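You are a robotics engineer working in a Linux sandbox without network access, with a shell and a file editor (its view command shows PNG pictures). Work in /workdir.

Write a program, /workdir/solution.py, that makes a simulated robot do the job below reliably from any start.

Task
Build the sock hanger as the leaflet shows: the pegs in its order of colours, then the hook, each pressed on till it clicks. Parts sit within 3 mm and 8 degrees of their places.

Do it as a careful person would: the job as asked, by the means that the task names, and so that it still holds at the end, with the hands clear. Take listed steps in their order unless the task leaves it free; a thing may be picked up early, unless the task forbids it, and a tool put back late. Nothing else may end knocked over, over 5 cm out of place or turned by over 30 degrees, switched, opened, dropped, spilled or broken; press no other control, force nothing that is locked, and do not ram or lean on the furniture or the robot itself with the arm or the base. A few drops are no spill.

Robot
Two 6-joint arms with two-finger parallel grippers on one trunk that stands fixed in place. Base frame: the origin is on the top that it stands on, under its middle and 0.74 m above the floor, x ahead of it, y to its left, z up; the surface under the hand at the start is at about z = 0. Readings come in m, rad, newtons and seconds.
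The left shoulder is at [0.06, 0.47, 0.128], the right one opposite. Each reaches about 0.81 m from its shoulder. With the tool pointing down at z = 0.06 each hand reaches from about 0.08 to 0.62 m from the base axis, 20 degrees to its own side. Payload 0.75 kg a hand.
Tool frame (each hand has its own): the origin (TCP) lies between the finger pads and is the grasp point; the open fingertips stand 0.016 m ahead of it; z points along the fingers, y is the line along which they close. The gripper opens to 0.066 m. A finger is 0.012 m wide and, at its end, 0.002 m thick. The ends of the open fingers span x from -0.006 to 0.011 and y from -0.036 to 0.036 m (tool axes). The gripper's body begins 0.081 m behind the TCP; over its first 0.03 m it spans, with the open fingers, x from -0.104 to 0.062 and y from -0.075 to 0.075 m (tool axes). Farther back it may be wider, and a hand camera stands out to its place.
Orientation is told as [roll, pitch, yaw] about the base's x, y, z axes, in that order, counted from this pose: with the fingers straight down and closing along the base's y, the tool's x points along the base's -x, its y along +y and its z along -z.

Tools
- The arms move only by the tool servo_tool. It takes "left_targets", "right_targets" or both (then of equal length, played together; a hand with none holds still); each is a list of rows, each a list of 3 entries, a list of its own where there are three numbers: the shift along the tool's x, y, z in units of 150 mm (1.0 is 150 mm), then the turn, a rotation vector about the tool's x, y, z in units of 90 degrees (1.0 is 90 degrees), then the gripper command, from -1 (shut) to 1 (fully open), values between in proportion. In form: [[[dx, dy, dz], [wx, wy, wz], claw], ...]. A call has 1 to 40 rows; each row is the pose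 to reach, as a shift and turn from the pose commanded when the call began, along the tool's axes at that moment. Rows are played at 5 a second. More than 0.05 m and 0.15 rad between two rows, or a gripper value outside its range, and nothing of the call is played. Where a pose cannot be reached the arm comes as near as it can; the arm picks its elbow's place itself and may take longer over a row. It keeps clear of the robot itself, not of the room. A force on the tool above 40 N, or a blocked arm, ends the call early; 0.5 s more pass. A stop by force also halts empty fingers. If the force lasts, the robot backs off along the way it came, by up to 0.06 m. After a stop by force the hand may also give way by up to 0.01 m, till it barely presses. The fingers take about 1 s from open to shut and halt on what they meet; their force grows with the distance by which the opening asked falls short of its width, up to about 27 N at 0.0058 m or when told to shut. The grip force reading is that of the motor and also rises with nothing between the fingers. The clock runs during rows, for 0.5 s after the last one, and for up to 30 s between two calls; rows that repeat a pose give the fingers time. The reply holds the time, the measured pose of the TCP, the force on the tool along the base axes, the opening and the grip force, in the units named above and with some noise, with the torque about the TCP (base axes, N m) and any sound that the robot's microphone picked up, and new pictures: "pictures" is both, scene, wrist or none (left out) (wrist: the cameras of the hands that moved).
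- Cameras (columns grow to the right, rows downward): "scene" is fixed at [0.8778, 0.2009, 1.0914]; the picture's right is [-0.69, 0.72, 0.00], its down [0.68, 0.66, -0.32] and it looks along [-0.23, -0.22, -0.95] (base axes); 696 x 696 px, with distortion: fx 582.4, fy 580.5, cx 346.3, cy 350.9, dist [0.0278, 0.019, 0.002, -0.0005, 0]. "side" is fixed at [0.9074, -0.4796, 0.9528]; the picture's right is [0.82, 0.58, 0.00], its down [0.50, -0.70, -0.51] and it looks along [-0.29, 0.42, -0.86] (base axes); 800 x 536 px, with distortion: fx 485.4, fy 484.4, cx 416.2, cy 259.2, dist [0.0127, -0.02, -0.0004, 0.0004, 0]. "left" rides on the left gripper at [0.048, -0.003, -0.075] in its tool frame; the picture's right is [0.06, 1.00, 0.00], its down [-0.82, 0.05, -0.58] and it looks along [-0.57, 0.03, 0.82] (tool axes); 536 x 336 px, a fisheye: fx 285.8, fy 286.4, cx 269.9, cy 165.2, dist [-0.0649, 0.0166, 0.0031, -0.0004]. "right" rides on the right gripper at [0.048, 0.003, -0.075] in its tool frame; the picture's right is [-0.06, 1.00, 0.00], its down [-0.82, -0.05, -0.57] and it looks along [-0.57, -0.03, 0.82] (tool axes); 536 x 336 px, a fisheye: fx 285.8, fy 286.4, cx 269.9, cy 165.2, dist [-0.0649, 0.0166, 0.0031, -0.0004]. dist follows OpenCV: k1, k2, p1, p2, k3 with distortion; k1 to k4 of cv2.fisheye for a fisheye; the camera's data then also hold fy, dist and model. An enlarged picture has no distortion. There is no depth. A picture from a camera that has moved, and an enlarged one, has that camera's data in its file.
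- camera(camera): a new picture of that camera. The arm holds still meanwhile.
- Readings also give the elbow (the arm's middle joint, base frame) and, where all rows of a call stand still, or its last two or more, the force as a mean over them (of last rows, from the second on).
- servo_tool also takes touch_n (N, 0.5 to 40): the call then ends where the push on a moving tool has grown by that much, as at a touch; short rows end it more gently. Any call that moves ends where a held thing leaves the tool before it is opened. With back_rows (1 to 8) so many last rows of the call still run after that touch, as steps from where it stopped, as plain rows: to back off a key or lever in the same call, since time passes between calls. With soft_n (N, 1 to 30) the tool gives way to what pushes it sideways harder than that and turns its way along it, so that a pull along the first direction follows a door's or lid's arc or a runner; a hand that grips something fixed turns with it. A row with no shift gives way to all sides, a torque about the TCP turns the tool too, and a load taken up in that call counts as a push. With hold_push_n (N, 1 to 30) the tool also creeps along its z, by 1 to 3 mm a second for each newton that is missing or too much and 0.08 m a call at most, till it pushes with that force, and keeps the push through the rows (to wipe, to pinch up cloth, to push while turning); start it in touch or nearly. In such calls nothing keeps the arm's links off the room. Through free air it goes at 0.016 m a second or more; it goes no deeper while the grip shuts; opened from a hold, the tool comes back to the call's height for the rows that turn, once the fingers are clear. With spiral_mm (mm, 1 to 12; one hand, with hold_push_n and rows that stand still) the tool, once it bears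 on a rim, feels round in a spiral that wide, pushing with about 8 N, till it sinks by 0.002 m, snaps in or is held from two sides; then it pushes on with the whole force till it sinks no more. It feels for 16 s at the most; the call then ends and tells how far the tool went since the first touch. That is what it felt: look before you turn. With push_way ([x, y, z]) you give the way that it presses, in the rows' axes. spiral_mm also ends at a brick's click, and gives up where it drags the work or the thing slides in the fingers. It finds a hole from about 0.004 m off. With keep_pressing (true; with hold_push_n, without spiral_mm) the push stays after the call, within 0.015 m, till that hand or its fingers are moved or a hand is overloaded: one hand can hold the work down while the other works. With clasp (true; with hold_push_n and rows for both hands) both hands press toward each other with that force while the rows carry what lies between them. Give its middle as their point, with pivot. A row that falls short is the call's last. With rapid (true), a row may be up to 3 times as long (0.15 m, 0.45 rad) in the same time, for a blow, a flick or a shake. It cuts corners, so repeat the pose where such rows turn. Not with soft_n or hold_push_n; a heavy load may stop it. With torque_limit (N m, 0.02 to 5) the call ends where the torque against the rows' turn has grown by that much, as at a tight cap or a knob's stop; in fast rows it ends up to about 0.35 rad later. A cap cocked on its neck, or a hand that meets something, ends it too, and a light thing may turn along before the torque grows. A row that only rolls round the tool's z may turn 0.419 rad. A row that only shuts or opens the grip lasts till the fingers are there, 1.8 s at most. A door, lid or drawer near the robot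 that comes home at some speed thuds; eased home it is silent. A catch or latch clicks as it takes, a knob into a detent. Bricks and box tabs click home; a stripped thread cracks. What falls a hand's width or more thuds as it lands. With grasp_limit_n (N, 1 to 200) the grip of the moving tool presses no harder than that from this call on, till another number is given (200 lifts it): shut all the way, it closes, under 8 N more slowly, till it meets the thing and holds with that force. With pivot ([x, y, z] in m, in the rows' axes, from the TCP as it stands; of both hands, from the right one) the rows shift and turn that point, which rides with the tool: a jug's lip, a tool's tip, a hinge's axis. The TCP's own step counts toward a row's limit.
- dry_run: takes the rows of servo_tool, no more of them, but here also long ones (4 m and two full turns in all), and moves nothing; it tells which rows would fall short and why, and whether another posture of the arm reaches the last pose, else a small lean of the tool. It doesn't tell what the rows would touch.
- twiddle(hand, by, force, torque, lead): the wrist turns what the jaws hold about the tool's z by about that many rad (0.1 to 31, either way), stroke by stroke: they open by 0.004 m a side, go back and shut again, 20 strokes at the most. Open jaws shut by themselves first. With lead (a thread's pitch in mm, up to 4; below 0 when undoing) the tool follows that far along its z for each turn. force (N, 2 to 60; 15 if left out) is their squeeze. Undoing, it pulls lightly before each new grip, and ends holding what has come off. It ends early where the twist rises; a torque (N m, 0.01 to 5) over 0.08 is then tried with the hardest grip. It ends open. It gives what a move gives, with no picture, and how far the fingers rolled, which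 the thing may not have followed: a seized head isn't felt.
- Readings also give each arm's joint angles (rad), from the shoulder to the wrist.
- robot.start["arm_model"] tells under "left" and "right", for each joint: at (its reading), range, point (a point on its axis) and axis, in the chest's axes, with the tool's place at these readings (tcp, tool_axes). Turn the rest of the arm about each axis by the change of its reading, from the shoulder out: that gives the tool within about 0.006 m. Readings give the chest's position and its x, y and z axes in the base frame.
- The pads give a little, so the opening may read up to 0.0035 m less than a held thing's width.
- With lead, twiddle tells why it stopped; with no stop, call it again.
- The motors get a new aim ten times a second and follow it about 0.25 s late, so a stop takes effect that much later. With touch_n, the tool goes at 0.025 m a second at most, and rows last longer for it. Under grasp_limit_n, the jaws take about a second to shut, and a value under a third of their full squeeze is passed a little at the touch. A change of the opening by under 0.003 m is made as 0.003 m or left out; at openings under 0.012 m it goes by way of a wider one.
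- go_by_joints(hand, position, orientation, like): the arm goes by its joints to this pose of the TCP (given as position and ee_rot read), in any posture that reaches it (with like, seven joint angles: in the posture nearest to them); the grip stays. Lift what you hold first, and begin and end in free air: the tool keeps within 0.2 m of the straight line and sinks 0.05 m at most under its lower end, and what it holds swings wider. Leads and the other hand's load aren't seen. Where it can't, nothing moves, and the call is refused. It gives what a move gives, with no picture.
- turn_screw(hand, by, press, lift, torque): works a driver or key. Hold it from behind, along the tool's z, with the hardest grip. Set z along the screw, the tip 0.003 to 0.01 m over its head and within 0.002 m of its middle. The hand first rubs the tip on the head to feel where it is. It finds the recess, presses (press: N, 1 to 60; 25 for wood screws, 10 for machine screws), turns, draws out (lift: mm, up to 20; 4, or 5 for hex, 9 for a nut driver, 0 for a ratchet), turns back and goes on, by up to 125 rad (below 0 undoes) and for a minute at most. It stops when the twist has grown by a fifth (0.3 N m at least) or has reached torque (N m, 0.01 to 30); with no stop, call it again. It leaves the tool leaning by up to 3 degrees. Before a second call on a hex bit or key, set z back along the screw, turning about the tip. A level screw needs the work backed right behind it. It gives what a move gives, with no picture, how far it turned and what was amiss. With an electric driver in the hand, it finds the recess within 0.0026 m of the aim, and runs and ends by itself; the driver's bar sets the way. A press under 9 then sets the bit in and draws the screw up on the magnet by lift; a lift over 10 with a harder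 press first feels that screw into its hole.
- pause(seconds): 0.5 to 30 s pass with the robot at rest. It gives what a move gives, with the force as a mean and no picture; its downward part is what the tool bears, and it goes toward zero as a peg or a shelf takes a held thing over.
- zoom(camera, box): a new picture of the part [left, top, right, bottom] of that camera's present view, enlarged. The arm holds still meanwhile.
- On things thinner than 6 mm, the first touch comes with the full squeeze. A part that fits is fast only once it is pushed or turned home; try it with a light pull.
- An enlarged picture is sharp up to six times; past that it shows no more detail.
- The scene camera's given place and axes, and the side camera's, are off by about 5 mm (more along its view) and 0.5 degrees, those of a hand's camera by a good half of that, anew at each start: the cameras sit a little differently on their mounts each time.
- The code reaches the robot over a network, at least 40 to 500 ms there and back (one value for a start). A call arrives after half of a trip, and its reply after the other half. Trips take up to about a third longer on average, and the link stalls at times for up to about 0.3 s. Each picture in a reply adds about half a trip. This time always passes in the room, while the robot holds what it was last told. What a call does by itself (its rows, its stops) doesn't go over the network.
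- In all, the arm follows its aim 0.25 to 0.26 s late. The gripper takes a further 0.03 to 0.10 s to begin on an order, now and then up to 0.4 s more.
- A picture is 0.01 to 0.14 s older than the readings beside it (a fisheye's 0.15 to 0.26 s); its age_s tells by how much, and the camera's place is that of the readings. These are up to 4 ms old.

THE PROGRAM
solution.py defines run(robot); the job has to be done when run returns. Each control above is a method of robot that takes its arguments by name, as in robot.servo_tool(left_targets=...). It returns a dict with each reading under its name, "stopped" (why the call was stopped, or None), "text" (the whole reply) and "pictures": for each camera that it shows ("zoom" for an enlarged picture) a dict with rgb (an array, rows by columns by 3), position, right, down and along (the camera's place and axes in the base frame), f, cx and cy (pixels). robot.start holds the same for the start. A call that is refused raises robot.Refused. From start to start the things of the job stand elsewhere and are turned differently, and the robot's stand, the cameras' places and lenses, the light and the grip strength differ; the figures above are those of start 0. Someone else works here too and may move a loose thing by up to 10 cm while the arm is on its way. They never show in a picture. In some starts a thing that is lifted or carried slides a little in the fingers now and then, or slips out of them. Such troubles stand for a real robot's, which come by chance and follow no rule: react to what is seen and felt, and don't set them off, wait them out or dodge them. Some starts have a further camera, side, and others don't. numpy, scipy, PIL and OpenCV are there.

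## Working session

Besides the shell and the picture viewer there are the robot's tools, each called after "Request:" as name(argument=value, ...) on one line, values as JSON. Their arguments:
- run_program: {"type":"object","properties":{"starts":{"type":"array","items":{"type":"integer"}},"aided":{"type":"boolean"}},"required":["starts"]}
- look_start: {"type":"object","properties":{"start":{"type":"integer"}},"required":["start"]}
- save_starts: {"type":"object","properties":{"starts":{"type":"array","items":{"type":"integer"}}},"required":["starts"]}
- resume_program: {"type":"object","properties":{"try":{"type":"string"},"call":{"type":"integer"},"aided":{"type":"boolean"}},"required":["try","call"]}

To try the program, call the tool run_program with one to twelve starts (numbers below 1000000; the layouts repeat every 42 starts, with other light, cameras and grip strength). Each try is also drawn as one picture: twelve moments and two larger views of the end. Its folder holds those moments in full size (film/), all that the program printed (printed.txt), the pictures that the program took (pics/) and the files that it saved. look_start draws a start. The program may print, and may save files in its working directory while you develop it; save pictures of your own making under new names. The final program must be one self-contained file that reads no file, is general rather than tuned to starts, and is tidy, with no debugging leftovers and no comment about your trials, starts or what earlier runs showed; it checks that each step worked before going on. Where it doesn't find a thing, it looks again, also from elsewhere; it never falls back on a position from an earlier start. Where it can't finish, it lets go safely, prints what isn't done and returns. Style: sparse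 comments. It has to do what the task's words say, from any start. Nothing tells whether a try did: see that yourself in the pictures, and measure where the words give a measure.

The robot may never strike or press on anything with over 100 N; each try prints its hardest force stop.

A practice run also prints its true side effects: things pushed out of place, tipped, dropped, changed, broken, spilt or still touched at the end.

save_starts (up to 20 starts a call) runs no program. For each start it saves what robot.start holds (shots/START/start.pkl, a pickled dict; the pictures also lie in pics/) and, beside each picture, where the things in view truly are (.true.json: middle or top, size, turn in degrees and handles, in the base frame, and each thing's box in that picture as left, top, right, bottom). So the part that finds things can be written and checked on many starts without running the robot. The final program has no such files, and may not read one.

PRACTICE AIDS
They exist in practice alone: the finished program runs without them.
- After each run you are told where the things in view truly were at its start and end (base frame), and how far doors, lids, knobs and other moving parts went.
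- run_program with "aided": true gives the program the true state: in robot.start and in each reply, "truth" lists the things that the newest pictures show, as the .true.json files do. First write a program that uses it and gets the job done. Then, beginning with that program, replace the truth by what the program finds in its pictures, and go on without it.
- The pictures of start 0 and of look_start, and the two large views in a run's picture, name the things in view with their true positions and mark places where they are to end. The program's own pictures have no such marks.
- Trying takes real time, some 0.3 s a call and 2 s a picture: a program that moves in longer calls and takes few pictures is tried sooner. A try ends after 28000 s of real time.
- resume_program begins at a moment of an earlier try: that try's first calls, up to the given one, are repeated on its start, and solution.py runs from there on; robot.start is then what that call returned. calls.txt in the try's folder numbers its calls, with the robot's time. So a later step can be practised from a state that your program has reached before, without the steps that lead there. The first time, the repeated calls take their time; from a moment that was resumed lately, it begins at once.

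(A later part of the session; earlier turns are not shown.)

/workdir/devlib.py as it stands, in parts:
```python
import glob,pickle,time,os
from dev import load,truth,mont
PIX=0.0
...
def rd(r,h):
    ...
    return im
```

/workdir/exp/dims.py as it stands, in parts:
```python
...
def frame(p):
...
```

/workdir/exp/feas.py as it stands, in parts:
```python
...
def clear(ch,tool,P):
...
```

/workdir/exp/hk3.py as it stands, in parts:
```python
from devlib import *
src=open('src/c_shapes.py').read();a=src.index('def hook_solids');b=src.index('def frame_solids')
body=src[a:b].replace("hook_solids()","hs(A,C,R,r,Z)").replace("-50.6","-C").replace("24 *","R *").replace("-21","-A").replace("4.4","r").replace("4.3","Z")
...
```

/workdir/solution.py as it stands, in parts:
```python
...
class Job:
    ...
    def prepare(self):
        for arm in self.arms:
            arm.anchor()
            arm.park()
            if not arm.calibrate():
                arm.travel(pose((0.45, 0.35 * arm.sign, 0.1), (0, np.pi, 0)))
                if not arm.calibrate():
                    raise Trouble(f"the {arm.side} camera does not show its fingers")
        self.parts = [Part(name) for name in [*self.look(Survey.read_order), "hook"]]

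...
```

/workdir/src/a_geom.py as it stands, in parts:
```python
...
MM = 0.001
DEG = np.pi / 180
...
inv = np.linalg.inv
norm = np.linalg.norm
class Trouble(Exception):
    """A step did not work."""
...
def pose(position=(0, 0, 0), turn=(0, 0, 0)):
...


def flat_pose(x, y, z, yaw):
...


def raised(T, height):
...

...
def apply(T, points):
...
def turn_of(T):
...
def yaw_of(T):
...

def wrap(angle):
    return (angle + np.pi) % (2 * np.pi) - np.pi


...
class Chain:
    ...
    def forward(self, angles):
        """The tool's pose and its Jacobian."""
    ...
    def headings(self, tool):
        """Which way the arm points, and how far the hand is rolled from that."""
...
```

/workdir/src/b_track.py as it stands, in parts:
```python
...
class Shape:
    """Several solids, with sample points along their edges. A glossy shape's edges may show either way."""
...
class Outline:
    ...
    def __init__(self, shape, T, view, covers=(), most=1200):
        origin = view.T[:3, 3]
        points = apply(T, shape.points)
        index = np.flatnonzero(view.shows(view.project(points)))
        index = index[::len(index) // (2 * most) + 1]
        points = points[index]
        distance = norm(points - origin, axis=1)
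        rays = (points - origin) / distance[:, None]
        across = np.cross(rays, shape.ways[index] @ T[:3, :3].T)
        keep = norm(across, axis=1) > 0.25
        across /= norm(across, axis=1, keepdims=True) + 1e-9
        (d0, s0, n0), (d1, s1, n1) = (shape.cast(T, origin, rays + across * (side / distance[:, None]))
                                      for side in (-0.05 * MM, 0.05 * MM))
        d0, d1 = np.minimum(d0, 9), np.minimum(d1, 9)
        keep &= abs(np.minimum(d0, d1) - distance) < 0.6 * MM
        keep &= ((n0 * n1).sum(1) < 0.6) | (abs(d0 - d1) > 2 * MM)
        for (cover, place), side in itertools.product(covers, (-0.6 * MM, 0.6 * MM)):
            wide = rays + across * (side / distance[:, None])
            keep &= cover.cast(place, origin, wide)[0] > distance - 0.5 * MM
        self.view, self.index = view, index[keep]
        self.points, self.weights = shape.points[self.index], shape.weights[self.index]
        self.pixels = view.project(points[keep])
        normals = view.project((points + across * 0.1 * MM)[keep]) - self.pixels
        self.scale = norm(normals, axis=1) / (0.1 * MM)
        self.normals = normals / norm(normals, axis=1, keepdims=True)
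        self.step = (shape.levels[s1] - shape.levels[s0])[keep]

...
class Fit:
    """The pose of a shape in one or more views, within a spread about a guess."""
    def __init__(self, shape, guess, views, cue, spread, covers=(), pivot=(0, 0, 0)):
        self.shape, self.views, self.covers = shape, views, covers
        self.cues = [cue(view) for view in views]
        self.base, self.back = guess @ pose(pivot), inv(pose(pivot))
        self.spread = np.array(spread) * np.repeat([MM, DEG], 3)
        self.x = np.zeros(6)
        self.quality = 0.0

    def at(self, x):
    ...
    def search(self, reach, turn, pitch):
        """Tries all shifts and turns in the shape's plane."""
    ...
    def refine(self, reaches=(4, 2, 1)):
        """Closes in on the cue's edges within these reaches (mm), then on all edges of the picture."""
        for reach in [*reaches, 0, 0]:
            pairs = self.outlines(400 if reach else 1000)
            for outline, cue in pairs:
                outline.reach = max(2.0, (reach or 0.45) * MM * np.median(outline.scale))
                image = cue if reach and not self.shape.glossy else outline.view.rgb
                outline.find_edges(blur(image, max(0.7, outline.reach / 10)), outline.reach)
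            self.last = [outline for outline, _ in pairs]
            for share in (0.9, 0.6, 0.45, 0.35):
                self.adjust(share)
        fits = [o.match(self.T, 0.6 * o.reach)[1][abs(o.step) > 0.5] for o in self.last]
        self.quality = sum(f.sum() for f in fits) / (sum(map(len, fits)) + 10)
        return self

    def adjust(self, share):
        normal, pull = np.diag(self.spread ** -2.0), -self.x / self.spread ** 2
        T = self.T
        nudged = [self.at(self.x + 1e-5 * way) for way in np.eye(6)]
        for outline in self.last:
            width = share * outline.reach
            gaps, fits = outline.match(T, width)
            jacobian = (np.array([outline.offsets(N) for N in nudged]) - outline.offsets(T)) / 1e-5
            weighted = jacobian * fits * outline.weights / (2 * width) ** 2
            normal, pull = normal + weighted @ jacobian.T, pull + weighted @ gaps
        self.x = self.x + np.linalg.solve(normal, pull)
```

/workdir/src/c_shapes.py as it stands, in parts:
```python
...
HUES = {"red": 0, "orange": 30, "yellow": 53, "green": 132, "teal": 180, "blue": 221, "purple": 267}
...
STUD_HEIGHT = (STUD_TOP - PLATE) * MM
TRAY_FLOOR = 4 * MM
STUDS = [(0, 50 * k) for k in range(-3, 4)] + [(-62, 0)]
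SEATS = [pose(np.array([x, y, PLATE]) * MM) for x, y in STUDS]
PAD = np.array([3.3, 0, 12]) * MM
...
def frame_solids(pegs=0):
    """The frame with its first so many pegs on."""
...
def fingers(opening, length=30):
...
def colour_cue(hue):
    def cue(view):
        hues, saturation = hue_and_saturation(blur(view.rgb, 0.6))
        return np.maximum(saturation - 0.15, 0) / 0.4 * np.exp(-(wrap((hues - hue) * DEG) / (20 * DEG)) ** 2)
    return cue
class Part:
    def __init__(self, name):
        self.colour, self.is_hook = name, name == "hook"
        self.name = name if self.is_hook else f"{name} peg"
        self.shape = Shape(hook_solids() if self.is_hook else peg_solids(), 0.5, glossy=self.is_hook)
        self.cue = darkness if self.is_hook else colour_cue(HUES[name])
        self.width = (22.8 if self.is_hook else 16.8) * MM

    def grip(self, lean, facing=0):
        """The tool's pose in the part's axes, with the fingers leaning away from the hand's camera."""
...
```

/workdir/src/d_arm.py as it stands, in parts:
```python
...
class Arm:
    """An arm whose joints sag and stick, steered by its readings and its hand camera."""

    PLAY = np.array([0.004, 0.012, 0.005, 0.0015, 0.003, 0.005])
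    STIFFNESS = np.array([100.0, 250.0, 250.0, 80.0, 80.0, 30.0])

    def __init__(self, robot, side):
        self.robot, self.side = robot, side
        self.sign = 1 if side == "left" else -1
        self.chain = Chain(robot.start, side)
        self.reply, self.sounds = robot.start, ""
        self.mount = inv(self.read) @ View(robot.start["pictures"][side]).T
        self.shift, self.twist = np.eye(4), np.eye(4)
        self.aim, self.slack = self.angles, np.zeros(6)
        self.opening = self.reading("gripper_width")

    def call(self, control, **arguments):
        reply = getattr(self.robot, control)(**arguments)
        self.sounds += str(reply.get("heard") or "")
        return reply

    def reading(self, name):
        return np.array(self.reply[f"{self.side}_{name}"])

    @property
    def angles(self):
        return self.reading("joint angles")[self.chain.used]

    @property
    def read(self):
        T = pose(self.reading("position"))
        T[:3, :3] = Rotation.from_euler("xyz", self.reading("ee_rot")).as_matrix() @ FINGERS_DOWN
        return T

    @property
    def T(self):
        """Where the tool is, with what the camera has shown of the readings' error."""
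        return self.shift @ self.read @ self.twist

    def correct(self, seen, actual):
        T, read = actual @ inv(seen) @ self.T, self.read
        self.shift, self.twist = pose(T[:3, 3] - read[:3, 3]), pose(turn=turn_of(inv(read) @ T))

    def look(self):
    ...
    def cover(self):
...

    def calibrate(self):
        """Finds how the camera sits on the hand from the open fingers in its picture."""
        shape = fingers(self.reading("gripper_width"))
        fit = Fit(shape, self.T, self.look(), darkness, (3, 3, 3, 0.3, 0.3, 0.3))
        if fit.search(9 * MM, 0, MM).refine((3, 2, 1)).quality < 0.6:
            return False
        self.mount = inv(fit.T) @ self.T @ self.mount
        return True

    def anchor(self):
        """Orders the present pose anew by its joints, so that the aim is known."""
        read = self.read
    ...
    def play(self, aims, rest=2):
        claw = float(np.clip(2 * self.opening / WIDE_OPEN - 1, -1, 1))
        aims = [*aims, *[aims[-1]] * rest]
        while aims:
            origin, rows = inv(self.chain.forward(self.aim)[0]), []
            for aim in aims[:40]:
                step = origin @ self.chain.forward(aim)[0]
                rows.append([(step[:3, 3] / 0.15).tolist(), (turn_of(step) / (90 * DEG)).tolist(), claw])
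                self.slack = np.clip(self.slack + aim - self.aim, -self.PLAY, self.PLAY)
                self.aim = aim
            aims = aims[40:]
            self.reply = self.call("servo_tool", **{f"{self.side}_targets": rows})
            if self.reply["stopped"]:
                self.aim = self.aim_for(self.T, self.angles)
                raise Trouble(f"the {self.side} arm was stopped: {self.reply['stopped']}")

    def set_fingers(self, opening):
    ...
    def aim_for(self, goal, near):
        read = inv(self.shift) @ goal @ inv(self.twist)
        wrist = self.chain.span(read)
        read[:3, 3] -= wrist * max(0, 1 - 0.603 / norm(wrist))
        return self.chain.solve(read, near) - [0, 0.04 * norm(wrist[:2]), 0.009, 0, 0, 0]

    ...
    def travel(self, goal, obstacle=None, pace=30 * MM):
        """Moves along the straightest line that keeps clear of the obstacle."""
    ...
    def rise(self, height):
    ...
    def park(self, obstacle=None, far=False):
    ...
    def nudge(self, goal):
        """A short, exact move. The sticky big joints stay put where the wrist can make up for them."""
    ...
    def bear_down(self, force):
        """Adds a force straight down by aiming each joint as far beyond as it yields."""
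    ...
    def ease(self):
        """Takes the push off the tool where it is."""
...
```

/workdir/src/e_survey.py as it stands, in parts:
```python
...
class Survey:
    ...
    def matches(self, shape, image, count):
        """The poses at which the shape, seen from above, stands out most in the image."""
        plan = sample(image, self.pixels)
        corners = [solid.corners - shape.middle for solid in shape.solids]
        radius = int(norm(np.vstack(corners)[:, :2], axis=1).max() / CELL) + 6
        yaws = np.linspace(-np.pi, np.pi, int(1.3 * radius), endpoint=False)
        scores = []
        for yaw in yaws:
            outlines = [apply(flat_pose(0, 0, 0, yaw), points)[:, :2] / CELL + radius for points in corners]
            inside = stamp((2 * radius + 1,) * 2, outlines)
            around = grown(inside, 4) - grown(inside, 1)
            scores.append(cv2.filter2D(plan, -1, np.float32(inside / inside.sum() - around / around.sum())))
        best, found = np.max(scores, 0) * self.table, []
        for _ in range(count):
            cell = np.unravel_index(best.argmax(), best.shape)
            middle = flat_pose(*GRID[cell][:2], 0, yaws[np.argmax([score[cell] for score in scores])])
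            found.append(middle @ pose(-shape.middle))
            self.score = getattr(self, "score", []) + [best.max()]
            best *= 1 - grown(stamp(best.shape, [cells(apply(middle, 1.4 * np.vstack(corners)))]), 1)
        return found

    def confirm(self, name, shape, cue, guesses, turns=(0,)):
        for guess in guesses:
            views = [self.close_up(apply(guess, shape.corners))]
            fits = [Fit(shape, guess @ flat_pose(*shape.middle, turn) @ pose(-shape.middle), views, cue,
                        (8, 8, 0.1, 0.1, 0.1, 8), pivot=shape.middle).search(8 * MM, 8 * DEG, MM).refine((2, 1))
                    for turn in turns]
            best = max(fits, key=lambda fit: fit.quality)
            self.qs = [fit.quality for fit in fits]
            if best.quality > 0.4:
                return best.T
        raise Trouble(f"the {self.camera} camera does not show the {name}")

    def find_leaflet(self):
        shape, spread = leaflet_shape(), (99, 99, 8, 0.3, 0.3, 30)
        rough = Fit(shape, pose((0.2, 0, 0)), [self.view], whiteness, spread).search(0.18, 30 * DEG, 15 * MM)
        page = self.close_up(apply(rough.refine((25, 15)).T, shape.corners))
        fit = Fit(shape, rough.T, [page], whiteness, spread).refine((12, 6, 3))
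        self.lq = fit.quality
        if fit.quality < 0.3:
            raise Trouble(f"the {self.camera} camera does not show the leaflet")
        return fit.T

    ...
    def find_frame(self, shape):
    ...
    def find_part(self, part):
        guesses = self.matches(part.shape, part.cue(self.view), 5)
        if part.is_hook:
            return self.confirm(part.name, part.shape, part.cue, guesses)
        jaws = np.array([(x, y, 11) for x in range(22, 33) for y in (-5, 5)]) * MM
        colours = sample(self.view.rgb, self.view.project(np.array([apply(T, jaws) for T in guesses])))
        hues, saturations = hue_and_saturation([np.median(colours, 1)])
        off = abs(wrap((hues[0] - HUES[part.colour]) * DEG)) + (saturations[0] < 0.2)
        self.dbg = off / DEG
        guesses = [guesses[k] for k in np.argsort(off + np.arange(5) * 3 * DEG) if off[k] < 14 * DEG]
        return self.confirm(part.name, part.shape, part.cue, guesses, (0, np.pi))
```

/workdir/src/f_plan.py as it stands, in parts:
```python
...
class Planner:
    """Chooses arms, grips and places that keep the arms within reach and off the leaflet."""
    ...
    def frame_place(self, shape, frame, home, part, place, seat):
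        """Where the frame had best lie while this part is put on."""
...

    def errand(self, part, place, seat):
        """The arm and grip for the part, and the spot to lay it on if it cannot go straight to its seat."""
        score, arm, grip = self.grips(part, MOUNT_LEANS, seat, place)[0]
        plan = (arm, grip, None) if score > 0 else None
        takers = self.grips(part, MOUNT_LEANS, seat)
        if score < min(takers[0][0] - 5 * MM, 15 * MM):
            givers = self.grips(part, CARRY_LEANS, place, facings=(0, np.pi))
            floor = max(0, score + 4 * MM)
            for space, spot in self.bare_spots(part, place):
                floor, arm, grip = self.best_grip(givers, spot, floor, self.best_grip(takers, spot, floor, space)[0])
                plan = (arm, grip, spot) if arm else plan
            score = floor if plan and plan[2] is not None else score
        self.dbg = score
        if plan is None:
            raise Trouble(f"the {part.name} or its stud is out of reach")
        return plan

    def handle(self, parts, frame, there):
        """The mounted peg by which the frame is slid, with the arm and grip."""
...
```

View /workdir/v/p.png

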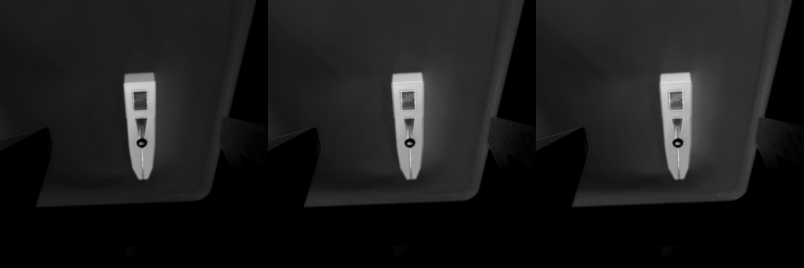

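```bash
cd /workdir && cp -r src src_010 && python3 - <<'E'
import re
def sub(f,a,b):
    s=open(f).read();assert s.count(a)==1,(f,a,s.count(a));open(f,'w').write(s.replace(a,b))
sub('src/c_shapes.py',"/ (20 * DEG)) ** 2)","/ (22 * DEG)) ** 4)")
sub('src/c_shapes.py',"TRAY_FLOOR = 4 * MM\n","")
f='src/b_track.py'
sub(f,"""        index = index[::len(index) // (2 * most) + 1]
""","""        self.stride = len(index) // (2 * most) + 1
        index = index[::self.stride]
""")
sub(f,"""        self.quality = 0.0
""","""        self.quality = self.evidence = 0.0
""")
sub(f,"""(sum(map(len, fits)) + 10)
        return self
""","""(sum(map(len, fits)) + 10)
        self.evidence = sum(o.stride * (f - 0.35).sum() for o, f in zip(self.last, fits))
        return self

    def persist(self, good, reaches=(3, 1.5, 1)):
        \"\"\"Refines from ever more distant first guesses until the fit is good, and keeps the best.\"\"\"
        steps = np.diag([3 * MM, 2 * MM, 4 * MM, 7 * DEG, 8 * DEG, 4 * DEG])[[4, 2, 0, 3]]
        best = (-1, 0, self.x)
        for self.x in [self.x, *(self.x + k * step for n in (1, 2) for step in steps for k in (n, -n))]:
            self.refine(reaches)
            best = max(best, (self.quality, self.evidence, self.x), key=lambda result: result[0])
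            if self.quality > good:
                break
        self.quality, self.evidence, self.x = best
        return self
""")
f='src/d_arm.py'
sub(f,"0.012, 0.005, 0.0015","0.012, 0.004, 0.0015")
sub(f,"""        self.shift, self.twist = np.eye(4), np.eye(4)
""","""        self.error, self.has_seen_frame = np.zeros((2, 3)), False
""")
sub(f,"""        reply = getattr(self.robot, control)(**arguments)
""","""        try:
            reply = getattr(self.robot, control)(**arguments)
        except self.robot.Refused as refusal:
            raise Trouble(f"the {self.side} arm refused: {refusal}") from refusal
""")
sub(f,"""        return self.shift @ self.read @ self.twist

    def correct(self, seen, actual):
        T, read = actual @ inv(seen) @ self.T, self.read
        self.shift, self.twist = pose(T[:3, 3] - read[:3, 3]), pose(turn=turn_of(inv(read) @ T))
""","""        return self.erring(self.read, self.error)

    def erring(self, T, error):
        shift, turn = apply(flat_pose(0, 0, 0, self.chain.headings(T)[0]), error)
        return pose(T[:3, 3] + shift, turn) @ pose(-T[:3, 3]) @ T

    def correct(self, seen, actual):
        T, read = actual @ inv(seen) @ self.T, self.read
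        error = [T[:3, 3] - read[:3, 3], turn_of(T @ inv(read))]
        self.error = apply(flat_pose(0, 0, 0, -self.chain.headings(read)[0]), error)
""")
sub(f,"""            origin, rows = inv(self.chain.forward(self.aim)[0]), []
            for aim in aims[:40]:
                step = origin @ self.chain.forward(aim)[0]
                rows.append([(step[:3, 3] / 0.15).tolist(), (turn_of(step) / (90 * DEG)).tolist(), claw])
                self.slack = np.clip(self.slack + aim - self.aim, -self.PLAY, self.PLAY)
                self.aim = aim
            aims = aims[40:]
            self.reply = self.call("servo_tool", **{f"{self.side}_targets": rows})
""","""            batch, aims = aims[:40], aims[40:]
            origin = inv(self.chain.forward(self.aim)[0])
            steps = [origin @ self.chain.forward(aim)[0] for aim in batch]
            rows = [[(step[:3, 3] / 0.15).tolist(), (turn_of(step) / (90 * DEG)).tolist(), claw] for step in steps]
            self.reply = self.call("servo_tool", **{f"{self.side}_targets": rows})
            for aim in batch:
                self.slack, self.aim = np.clip(self.slack + aim - self.aim, -self.PLAY, self.PLAY), aim
""")
sub(f,"inv(self.shift) @ goal @ inv(self.twist)","self.erring(goal, -self.error)")
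f='src/f_plan.py'
sub(f,"def errand(self, part, place, seat):","def errand(self, part, place, seat, enough):")
sub(f,"takers[0][0] - 5 * MM, 15 * MM)","takers[0][0] - 5 * MM, enough)")
f='src/e_survey.py'
sub(f,"""            self.score = getattr(self, "score", []) + [best.max()]
""","")
sub(f,"""            self.qs = [fit.quality for fit in fits]
""","")
sub(f,"""        self.lq = fit.quality
""","")
sub(f,"""        self.dbg = off / DEG
""","")
open(f,'a').write('''
    def check_seat(self, part, seat):
        off = inv(seat) @ self.confirm(f"{part.name} on its stud", part.shape, part.cue, [seat])
        if norm(off[:2, 3]) > 3 * MM or abs(yaw_of(off)) > 8 * DEG:
            raise Trouble(f"the {part.name} is out of place")
''')
E
cat > src/g_job.py <<'E'


# ---------------------------------------------------------------- handling

HOVER = 40 * MM


class Errand:
    """One arm's dealings with one part, from reaching for it until the hand is clear again."""

    def __init__(self, arm, part, survey, frame_shape, frame):
        self.arm, self.part, self.obstacle = arm, part, survey.obstacle
        self.frame_shape, self.frame = frame_shape, frame
        self.place = self.held = self.error_at_pick_up = None

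    def __enter__(self):
        self.arm.sounds = ""
        return self

    def __exit__(self, *_):
        """Puts back what is still carried, lets go and takes the hand out of the way."""
        arm = self.arm
        if self.error_at_pick_up is not None and self.gripping():
            with contextlib.suppress(Trouble):
                arm.rise(max(0, HOVER - self.part_pose[2, 3]))
                arm.error = self.error_at_pick_up
                self.bring(self.place)
                self.lower(self.place)
        arm.set_fingers(max(arm.opening, self.part.width + 13 * MM))
        arm.rise(HOVER)
        arm.park(self.obstacle)

    @property
    def part_pose(self):
        return self.arm.T @ self.held

    def gripping(self):
        return self.arm.opening == 0 and self.arm.reading("gripper_width") > 8 * MM

    def sight_loose(self, afresh=False):
        arm, part = self.arm, self.part
        fit = Fit(part.shape, self.place, arm.look(), part.cue, (12, 12, 8, 4, 4, 4), [arm.cover()])
        if afresh:
            fit.search(30 * MM, 10 * DEG, 1.2 * MM if part.is_hook else 2.5 * MM)
        if fit.persist(0.62).quality < 0.4:
            raise Trouble(f"the {part.name} is not where it was seen")
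        if arm.has_seen_frame:
            self.place = fit.T
        else:
            arm.correct(fit.T, self.place)

    def sight_held(self, views, reaches=(1.5, 1)):
        arm, part = self.arm, self.part
        if not self.gripping():
            raise Trouble(f"the {part.name} has left the fingers")
        fit = Fit(part.shape, self.part_pose, views, part.cue, (3, 3, 3, 3, 6, 3), [arm.cover()])
        if fit.persist(0.6, reaches).quality < 0.4:
            raise Trouble(f"the {part.name} sits badly in the fingers")
        self.held = inv(arm.T) @ fit.T

    def frame_fit(self, views, guess):
        covers = [self.arm.cover(), (self.part.shape, self.part_pose)]
        pivot = (inv(guess) @ self.part_pose)[:3, 3] * (1, 1, 0)
        return Fit(self.frame_shape, guess, views, whiteness, (12, 12, 6, 3, 3, 4), covers, pivot)

    def sight_frame(self, afresh=False):
        """Sees the held part and the frame in one picture. No other stud may fit better than the one expected."""
        views = self.arm.look()
        self.sight_held(views)
        fit = self.frame_fit(views, self.frame)
        if afresh:
            fit.search(24 * MM, 7.5 * DEG, 3 * MM).refine((7, 4))
        fit.persist(0.55, (4, 2, 1))
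        rivals = (self.frame_fit(views, fit.T @ pose((0, studs * 50 * MM, 0))).refine((1,))
                  for studs in (-2, -1, 1, 2) if afresh)
        if fit.quality < 0.35 or any(rival.evidence > 1.1 * fit.evidence + 10 for rival in rivals):
            raise Trouble("the frame is not where it was seen")
        self.arm.correct(fit.T, self.frame)

    def take(self, place, grip):
        arm, self.place = self.arm, place
        arm.travel(place @ grip @ pose((0, 0, -0.06)), self.obstacle)
        self.sight_loose(afresh=True)
        arm.opening = self.part.width + 15 * MM
        for _ in range(12):
            x, y, z = apply(inv(self.place) @ arm.T, PAD) - apply(grip, PAD)
            if abs(x) < 2.5 * MM and abs(y) < 2.5 * MM and -1.3 * MM < z < (5 if arm.push > 7 else 1.5) * MM:
                break
            height = 22 if z > 35 * MM or abs(y) > 4 * MM or arm.push > 12 else 5 if z > 10 * MM else 0
            arm.nudge(raised(self.place @ grip, height * MM))
            self.sight_loose()
        else:
            raise Trouble(f"the fingers did not get round the {self.part.name}")
        self.held = pose((0, y * grip[1, 1], 0)) @ inv(arm.T) @ self.place
        arm.set_fingers(0)
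        if abs(arm.reading("gripper_width") - self.part.width + MM) > 3 * MM:
            raise Trouble(f"the fingers did not shut on the {self.part.name}")

    def pick_up(self, place, grip):
        self.take(place, grip)
        self.error_at_pick_up = self.arm.error
        self.arm.rise(HOVER)
        self.sight_held(self.arm.look(), (3, 1.5, 1))

    def bring(self, place):
        self.arm.travel(raised(place, HOVER) @ inv(self.held), self.obstacle, 25 * MM)

    def lower(self, spot):
        for height in np.r_[20, 10:-16:-4] * MM:
            self.arm.nudge(raised(spot, height) @ inv(self.held))
            if self.arm.push > 3.5 and self.part_pose[2, 3] > spot[2, 3] + height + 2 * MM:
                break
        self.error_at_pick_up = None
        self.arm.ease()

    def lay(self, spot):
        self.bring(spot)
        with contextlib.suppress(Trouble):
            self.sight_frame(afresh=True)
        self.lower(spot)

    def slide(self, shift):
        place = pose(shift) @ self.place
        self.arm.travel(raised(place, 3 * MM) @ inv(self.held), pace=6 * MM)
        for height in (2 * MM, -MM):
            self.arm.nudge(raised(place, height) @ inv(self.held))

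    def thread(self, seat):
        """Brings the socket over its stud and lowers it until the stud is inside."""
        self.bring(seat)
        self.sight_frame(afresh=True)
        for _ in range(30):
            x, y, z = (inv(seat) @ self.part_pose)[:3, 3]
            off = max(abs(x), abs(y))
            if z < STUD_HEIGHT - 3 * MM and off < 2 * MM:
                self.error_at_pick_up, self.arm.has_seen_frame = None, True
                return
            if off > 3 * MM or z > 30 * MM or self.arm.push > 14:
                height = STUD_HEIGHT + 9 * MM
            elif off > MM or z > STUD_HEIGHT + 6 * MM:
                height = STUD_HEIGHT + 3 * MM
            else:
                height = z - 7 * MM
            self.arm.nudge(raised(seat, height) @ inv(self.held))
            self.sight_frame()
        raise Trouble(f"the {self.part.name} did not go over its stud")

    def press(self):
        """Presses harder and harder until the part clicks."""
        arm = self.arm
        for _ in range(14):
            force = norm(arm.reading("force"))
            if "snap" in arm.sounds or force > 34:
                break
            arm.bear_down(5 if force < 22 else 2.5)
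        arm.ease()
        if "snap" not in arm.sounds:
            raise Trouble(f"the {self.part.name} did not click")


# ---------------------------------------------------------------- the job

class Job:
    def __init__(self, robot):
        self.robot = robot
        self.arms = [Arm(robot, side) for side in ("right", "left")]
        self.cameras = [camera for camera in ("scene", "side") if camera in robot.start["pictures"]]
        self.mounted = []
        self.survey = self.planner = self.shape = self.frame = self.home = None

    def look(self, find):
        """Surveys the table with each fixed camera in turn, then again with the arms farther aside."""
        self.shape = Shape(frame_solids(min(len(self.mounted), len(HUES))))
        for far, camera in itertools.product((False, True), self.cameras):
            try:
                for arm in self.arms:
                    arm.park(far=far)
                self.survey = Survey(self.robot, camera)
                expected, self.frame = self.frame, self.survey.find_frame(self.shape)
                if expected is None or apart(self.frame, expected) > 25 * MM:
                    self.home = self.frame
                self.planner = Planner(self.arms, self.survey)
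                return find(self.survey)
            except Trouble as trouble:
                last = trouble
        raise last

    def errand(self, arm, part):
        return Errand(arm, part, self.survey, self.shape, self.frame)

    def slide_frame(self, there):
        k, arm, grip = self.planner.handle(self.mounted[:len(HUES)], self.frame, there)
        with self.errand(arm, self.mounted[k]) as errand:
            errand.take(self.frame @ SEATS[k], grip)
            errand.slide(there[:3, 3] - self.frame[:3, 3])
            self.frame = there

    def advance(self, part, seat):
        """Looks afresh and does what is next: makes room, passes the part to the other arm, or presses it on."""
        place = self.look(lambda survey: survey.find_part(part))
        on_stud = apart(place, self.frame @ seat) < 5 * MM and abs(yaw_of(inv(self.frame) @ place)) < 8 * DEG
        if self.mounted and not on_stud:
            there = self.planner.frame_place(self.shape, self.frame, self.home, part, place, seat)
            if apart(there, self.frame) > MM:
                return self.slide_frame(there)
        arm, grip, spot = self.planner.errand(part, place, self.frame @ seat, (4 if part.passed_on else 15) * MM)
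        with self.errand(arm, part) as errand:
            if spot is not None:
                errand.pick_up(place, grip)
                errand.lay(spot)
                part.passed_on = True
            elif on_stud:
                errand.take(raised(self.frame @ seat, 4 * MM), grip)
                errand.press()
            else:
                errand.pick_up(place, grip)
                errand.thread(self.frame @ seat)
                errand.press()

    def mount(self, part, seat):
        for arm in self.arms:
            arm.sounds = ""
        for _ in range(12):
            try:
                self.advance(part, seat)
            except Trouble as trouble:
                print(f"Setback: {trouble}.")
            if any("snap" in arm.sounds for arm in self.arms):
                self.look(lambda survey: survey.check_seat(part, self.frame @ seat))
                self.mounted.append(part)
                return
        raise Trouble(f"the {part.name} would not go on")

    def build(self):
        for arm in self.arms:
            arm.wake()
        order = [*self.look(Survey.read_order), "hook"]
        for name, seat in zip(order, SEATS):
            self.mount(Part(name), seat)
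        if apart(self.frame, self.home) > 42 * MM:
            self.slide_frame(pose(0.6 * (self.home - self.frame)[:3, 3]) @ self.frame)
        self.look(lambda survey: [survey.check_seat(part, self.frame @ seat) for part, seat in zip(self.mounted, SEATS)])


def run(robot):
    job = Job(robot)
    try:
        job.build()
        print("The sock hanger is built.")
    except Trouble as trouble:
        done = [part.colour for part in job.mounted]
        print(f"Not done: {trouble}. Still to go on:", ", ".join(n for n in [*HUES, "hook"] if n not in done) or "nothing")
E
python3 - <<'E'
def sub(f,a,b):
    s=open(f).read();assert s.count(a)==1,(f,a,s.count(a));open(f,'w').write(s.replace(a,b))
f='/workdir/src/d_arm.py'
sub(f,"""    @property
    def read(self):""","""    @property
    def push(self):
        return self.reading("force")[2]

    @property
    def read(self):""")
sub(f,"""    def calibrate(self):
        \"\"\"Finds how the camera sits on the hand from the open fingers in its picture.\"\"\"
        shape = fingers(self.reading("gripper_width"))
        fit = Fit(shape, self.T, self.look(), darkness, (3, 3, 3, 0.3, 0.3, 0.3))
        if fit.search(9 * MM, 0, MM).refine((3, 2, 1)).quality < 0.6:
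            return False
        self.mount = inv(fit.T) @ self.T @ self.mount
        return True
""","""    def calibrate(self):
        \"\"\"Finds how the camera sits on the hand from the open fingers in its picture.\"\"\"
        for x, y, z in ((0.45, 0.4, 0.12), (0.36, 0.45, 0.1), (0.5, 0.33, 0.1), (0.45, 0.5, 0.16)):
            shape = fingers(self.reading("gripper_width"))
            fit = Fit(shape, self.T, self.look(), darkness, (3, 3, 3, 0.3, 0.3, 0.3))
            if fit.search(9 * MM, 0, MM).refine((3, 2, 1)).quality > 0.6:
                self.mount = inv(fit.T) @ self.T @ self.mount
                return
            self.travel(pose((x, y * self.sign, z), (0, np.pi, 0)))
        raise Trouble(f"the {self.side} camera does not show its fingers")
""")
sub('/workdir/src/g_job.py',"            arm.wake()\n","            arm.anchor()\n            arm.park()\n            arm.calibrate()\n")
sub('/workdir/src/a_geom.py',"def wrap(angle):","def apart(A, B):\n    return norm(A[:2, 3] - B[:2, 3])\n\n\ndef wrap(angle):")
sub('/workdir/src/c_shapes.py',"else 16.8) * MM\n","else 16.8) * MM\n        self.passed_on = False\n")
E
cat exp/surv.py exp/plan.py
```

```text
from devlib import *
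import sys
class R:
    def __init__(s,raw,zs):s.start={'pictures':{'c':raw}};s.zs=zs
    def zoom(s,camera,box):return {'pictures':{'zoom':s.zs[s.q.pop(0) if len(s.q)>1 else s.q[0]]}}
FS=Shape(frame_solids());ims=[]
for s in(2,8,11,13,34):
  fs=sorted(glob.glob(f'runs/009_start{s}/pics/*.png'))[4:]
  T=truth(s);tp=lambda t,z,dx:flat_pose(*t['centre'][:2],z,(t['yaw']-90)*DEG)@pose((dx,0,0))
  e=lambda A,B:'(%3.0f %3.0f %4.1f)'%(*((A[:3,3]-B[:3,3])[:2]*1e3),wrap(yaw_of(A)-yaw_of(B))/DEG)
  for g in(fs[:6],fs[6:]):
    r=R(load(g[0]),[load(f) for f in g[1:]]);r.q=[4,0];o=str(s)
    try:
        V=Survey(r,'c');o+=' L%s q%.2f'%(e(V.leaflet,tp(T['leaflet'],0,0)),V.lq)
        r.q=[1];o+=' F%s %.2f'%(e(V.find_frame(FS),tp(T['frame'],0,.0335)),V.qs[0])
        V.score=[];r.q=[2];o+=' H%s %.2f %s'%(e(V.find_part(Part('hook')),tp(T['hook'],0,.034)),V.qs[0],np.array(V.score[:2]))
        V.score=[];r.q=[3];o+=' Y%s %s'%(e(V.find_part(Part('yellow')),tp(T['yellow'],0,-.0268)),np.array(V.qs));o+=str(np.array(V.score[:2]))
        cf=V.confirm;V.confirm=lambda n,sh,c,g,t:g
        o+=' '+','.join('%d/%d'%(norm(apply(G[0],Part(n).shape.middle)[:2]-T[n]['centre'][:2])*1e3,len(G)) if G else '-' for n in HUES for G in[V.find_part(Part(n))]);r.q=[0]
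        o+=' %s'%(V.read_order()==list(HUES))
    except Trouble as x:o+=str(x)
    print(o)
    if len(getattr(V,'dbg',[]))==3:ims+=[np.vstack([V.dbg[0][...,::-1].clip(0,255),np.dstack([V.dbg[1]*255]*3),np.dstack([cv2.resize(V.bare.T*128+V.table.T*np.uint8(100),(320,170))]*3)]).astype(np.uint8)]

from devlib import *
import sys
class Rb:
    def __init__(s,S):s.start=S
def fake(T,things):
    V=Survey.__new__(Survey);tp=lambda t:flat_pose(*t['centre'][:2],0,(t['yaw']-90)*DEG)
    V.obstacle=apply(tp(T['leaflet']),leaflet_face(np.linspace(-1,1,22),np.linspace(0,1,16)).reshape(-1,3))
    o=[apply(tp(T[n]),[(a*T[n]['size'][1]/2,b*T[n]['size'][0]/2,0) for a in(-1,1) for b in(-1,1)]) for n in('leaflet','peg tray','hook tray') if n in T]
    o+=[apply(P,s.corners) for sh,P in things for s in sh.solids]+[apply(things[0][1],FS[0].corners)]
    V.bare=1-grown(stamp(GRID.shape[:2],map(cells,o)),1);return V
FS=[Shape(frame_solids(k)) for k in range(8)];parts=[Part(n) for n in[*HUES,'hook']]
def pm(arm,V,*P):
    m=[]
    for a,b in zip(P,P[1:]):
        bows=sorted(itertools.product((0,.04,.08,-.04),(0,),(0,.04,.08)),key=norm)
        for bow in bows:
            x=min(.04,*(arm.chain.margin(T,V.obstacle) for T in arm.path(a,b,.05,bow)));best=x if not any(bow) else max(best,x)
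            if best>.015:break
        m.append(best)
    return '' if min(m)>.008 else '!path%s'%(np.array(m)*1e3).astype(int)
for s in map(int,sys.argv[1:]):
    S=pickle.load(open(f'shots/{s}/start.pkl','rb'));T=truth(s);tp=lambda t,z,dx:flat_pose(*t['centre'][:2],z,(t['yaw']-90)*DEG)@pose((dx,0,0))
    arms=[Arm(Rb(S),h) for h in('right','left')];F=home=tp(T['frame'],0,.0335);row='';t0=time.time()
    park=lambda a:pose((.37,.6*a.sign,.16),(0,np.pi,0));ln=lambda g:round(np.arcsin(g[0,2])/DEG)
    V=fake(T,[(FS[0],F)]);row+='%2d'%min(min(.099,*(a.chain.margin(X,V.obstacle) for X in a.path(a.T,park(a),.04)))*1e3 for a in arms)
    for k,part in enumerate(parts):
        place=tp(T[part.colour],.004,.034 if k==7 else -.0268);row+=' |'
        for it in range(5):
            V=fake(T,[(FS[k],F),(part.shape,place)]);P=Planner(arms,V)
            G=P.frame_place(FS[k],F,home,part,place,SEATS[k])
            if norm(G-F)>1e-4:row+=' S%d,%d'%tuple(np.round((G-F)[:2,3]*100));F=G;continue
            try:arm,g,spot=P.errand(part,place,F@SEATS[k]);sc=P.dbg
            except Trouble:row+=' NOSPOT';break
            if spot is None:
                row+=' %s%d%s'%(arm.side[0],ln(g),'(m%d)'%(sc*1e3) if sc<.014 else '')+pm(arm,V,park(arm),place@g@pose((0,0,-.06)),raised(F@SEATS[k]@g,.04),park(arm));break
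            row+=' R%s'%('(m%d)'%(sc*1e3) if sc<.014 else '')+pm(arm,V,raised(place@g,.04),raised(spot@g,.04),park(arm));place=spot
        else:row+=' LOOP'
    print('%2d'%s,row,'%.0fs'%(time.time()-t0),flush=True)
```

```bash
cd /workdir && cat > exp/ed.py <<'E'
def sub(f,a,b):
    import glob
    f=glob.glob('/workdir/src/'+f+'*')[0] if '/' not in f else f
    s=open(f).read();assert s.count(a)==1,(f,a,s.count(a));open(f,'w').write(s.replace(a,b))
E
./py - <<'E'
from ed import sub
sub('g',"""        self.arm.sounds = ""
        return self""","        return self")
s=open('exp/surv.py').read()
s=s.replace("FS=Shape","_r=Fit.refine;Q=[]\ndef rf(s,*a):\n    _r(s,*a);Q.append(s.quality);return s\nFit.refine=rf\nFS=Shape").replace('V.lq','Q[-1]').replace('V.qs[0]','Q[-1]').replace('np.array(V.qs)','np.array(Q[-2:])').replace("np.array(V.score[:2])","''")
s=s[:s.index("    if len(getattr")]
open('exp/surv.py','w').write(s)
E
./py exp/surv.py
cat > exp/tail.py <<'E'

# ---- dev logging
import pickle,time,traceback,sys
np.set_printoptions(linewidth=200,formatter={'float':lambda x:'%5.1f'%x})
_L=open('log.txt','w');_P=[];_S=[];_Q=[]
def _six(T): return np.r_[T[:3,3]/MM,turn_of(T)/DEG]
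def _say(*a): print(*a,file=_L,flush=True)
def _wrap(cls,name,after=None,before=None):
    f=getattr(cls,name)
    def g(self,*a,**k):
        b=before(self,*a,**k) if before else None
        try:r=f(self,*a,**k)
        except Trouble as e:
            if not hasattr(e,'said'):e.said=1;_say('TROUBLE in',name,e,'q',_q())
            raise
        if after:after(self,r,b,*a,**k)
        return r
    setattr(cls,name,g)
def _q():
    s=' '.join(_Q);_Q.clear();return s
def _st(arm): return 't%.0f F%s w%.1f %s'%(arm.reply['time_s'],arm.reading('force'),arm.reading('gripper_width')*1000,arm.sounds)
def _xy(T): return '(%.0f %.0f %.0f)'%(T[0,3]*1e3,T[1,3]*1e3,yaw_of(T)/DEG)
_wrap(Fit,'refine',lambda s,r,b,*a,**k:_Q.append('%.0f'%(100*s.quality)+('/%d'%s.evidence if a in(((1,),),((4,2,1),)) else '')))
def _call(s,r,b,c,**k):
    for l in r.get('text','').split('\n'):
        if any(w in l for w in('leant','hardest','short','heard','reach','touch','slid','slip','stop')):_say('  TEXT',c,l)
_wrap(Arm,'call',_call)
_wrap(Arm,'correct',before=lambda s,seen,act:setattr(s,'_c',_six(inv(s.T)@act@inv(seen)@s.T)))
_wrap(Arm,'play',lambda s,r,b,*a,**k:_P.append(dict(b,aim=s.aim,q=s.angles,slack=s.slack,F=s.reading('force'),M=s.reading('wrist_torque'),T=s.T,t=s.reply['time_s'])),
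      lambda s,aims,*a,**k:dict(side=s.side,by=sys._getframe(2).f_code.co_name,aim0=s.aim,q0=s.angles,slack0=s.slack,F0=s.reading('force'),M0=s.reading('wrist_torque'),T0=s.T,n=len(aims),goal=sys._getframe(2).f_locals.get('goal'),step=sys._getframe(2).f_locals.get('step'),phase=getattr(s,'_ph',''),rel=getattr(s,'_rel',None)))
_wrap(Arm,'calibrate',lambda s,r,b:_say('calib',s.side,_q()))
_wrap(Arm,'bear_down',lambda s,r,b,f:_say('   bear',f,'dz%.1f'%((s.T[2,3]-b)*1e3),_st(s)),lambda s,f:s.T[2,3])
_wrap(Survey,'find_frame',lambda s,r,b,*a:_say('survey',s.camera,'pic',s.robot.n,'leaflet',_xy(s.leaflet),'frame',_xy(r),_q()))
_wrap(Survey,'find_part',lambda s,r,b,p:_say('   part',p.name,_xy(r),_q()))
_wrap(Survey,'confirm',lambda s,r,b,n,sh,c,g,*a:_say('   seat',n,_six(inv(g[0])@r)[[0,1,5]],_q()) if 'stud' in n else 0)
_wrap(Survey,'find_leaflet');_wrap(Survey,'check_seat');_wrap(Survey,'read_order',lambda s,r,b:_say(r))
def _pl(s,r,b,p,*a):
    _say('PLAN',p.name,r[0].side,'lean %.0f'%(np.arcsin(r[1][0,2])/DEG),'mount' if r[2] is None else 'relay '+_xy(r[2]),'m%.0f'%(s.dbg*1e3))
_wrap(Planner,'errand',_pl)
_wrap(Planner,'handle',lambda s,r,b,p,f,t:_say('PLAN slide',_xy(f),_xy(t),'by',r[0],r[1].side))
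def _save(n):
    def f(s,*a,**k):
        A=s.arm
        _S.append(dict(fn=n,a=a,k=k,pic=A.robot.n,t=A.reply['time_s'],side=A.side,arm=dict(reply={x:y for x,y in A.reply.items() if x.startswith(A.side)},error=A.error,mount=A.mount,opening=A.opening,has_seen_frame=A.has_seen_frame),
                  part=s.part.colour,pegs=len(_J[0].mounted),st=dict(frame=s.frame,place=s.place,held=s.held)))
    return f
def _sl(s,r,b,*a,**k):
    s.arm._rel=(apply(inv(s.place),apply(s.arm.T,PAD))-apply(s._g,PAD))*1e3;_say('   loose',s.arm._rel,'moved',_six(inv(s._t)@s.place),_q(),_st(s.arm))
_wrap(Errand,'sight_loose',_sl,_save('sight_loose'))
def _sf(s,r,b,*a,**k):
    s.arm._rel=_six(inv(s._t)@s.part_pose);_say('   frame',s.arm._rel,'corr',s.arm._c[:3],'held',_six(s._g@s.held)[[0,2,4]],_q(),_st(s.arm))
_wrap(Errand,'sight_frame',_sf,_save('sight_frame'))
def _ph(n):
    def f(s,place=None,*a):
        s.arm._ph=n;_say(' ',n,_q())
        if np.shape(place)==(4,4):s._t=place
        if n=='take':s._g=a[0]
    return f
for _n in('take','lay','lower','slide','thread','press'):_wrap(Errand,_n,(lambda s,r,b,*a:_say('   end',_six(inv(s._t)@s.part_pose),_st(s.arm))) if _n in('lower','slide','press') else None,_ph(_n))
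_J=[];_wrap(Job,'build',before=lambda s:_J.append(s))
_wrap(Errand,'pick_up');_wrap(Job,'advance')
class _R:
    def __init__(s,r):s.r=r;s.n=0
    def __getattr__(s,k):
        if k in('zoom','camera'):s.n+=1
        return getattr(s.r,k)
_run=run
def run(robot):
    t=time.time()
    try:_run(_R(robot))
    finally:
        pickle.dump(_P,open('plays.pkl','wb'));pickle.dump((_S,{k:v for k,v in robot.start.items()}),open('sights.pkl','wb'));print('real %.0f s'%(time.time()-t))
E
echo 'cd /workdir; cat src/*.py exp/tail.py > solution.py; python3 -m py_compile solution.py; python3 -m pyflakes solution.py 2>/dev/null | head' > mk; chmod +x mk; ./mk
```

```text
2 L( -0  -1 -0.6) q0.91 F( -2  -6 -1.0) 0.80 H(  5  -6 -0.9) 0.68  Y( -7  -6 -0.4) [0.73 0.27] 9/1,12/1,8/2,9/1,12/1,10/1,12/1 True
2 L( -1   7  0.4) q0.85 F( -0  10  0.1) 0.71 H( -3   7  0.5) 0.63  Y(  0   8  0.6) [0.88 0.34] 15/1,8/2,16/3,13/1,7/1,14/1,8/1 True
8 L( 20  -1  0.5) q0.85 F( 19   0  0.2) 0.83 H( 16   1  0.6) 0.64  Y( 20  -1  0.3) [0.82 0.27] 21/1,17/1,22/2,25/1,14/1,24/2,17/2 True
8 L(  4  -2  0.1) q0.88 F(  4  -2 -0.2) 0.85 H(  3  -2 -1.2) 0.44  Y(  1   1  0.1) [0.87 0.25] 6/1,13/3,6/4,3/1,13/1,2/1,13/2 True
11 L( -1  -2  0.5) q0.91 F( -1  -2 -0.1) 0.81 H( -2  -1  0.2) 0.69  Y( -2  -2  0.2) [0.81 0.25] 2/1,5/1,1/4,2/1,3/1,2/1,3/1 True
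11 L( 13   9  0.3) q0.84 F( 12   7 -0.2) 0.68 H( 11   6 -0.0) 0.71  Y(  9   6 -0.2) [0.87 0.37] 16/1,12/2,15/4,15/1,13/1,16/1,13/1 True
13 L(  2   2 -0.5) q0.91 F(  2   1 -0.2) 0.87 H(  4   1 -0.6) 0.76  Y(  1   0  0.2) [0.82 0.25] 2/1,2/1,1/4,2/1,2/2,3/1,0/1 True
13 L(  6  -1 -0.0) q0.83 F(  6  -1  0.1) 0.84 H(  5  -4 -0.1) 0.80  Y(  5  -5  0.5) [0.85 0.45] 7/3,6/2,9/5,10/2,5/2,10/2,6/2 True
34 L( -3   6 -0.3) q0.96 F( -4   5 -0.0) 0.86 H( -3   6 -0.3) 0.69  Y( -3   6  0.1) [0.85 0.32] 7/1,6/2,8/3,7/1,6/1,7/1,5/1 True
34 L(  2  -0 -0.1) q0.88 F(  1  -1  0.3) 0.81 H( -2   5 -0.4) 0.73  Y(  1   2  0.3) [0.76 0.24] 4/1,2/3,3/1,5/1,2/5,2/1,1/1 True
```

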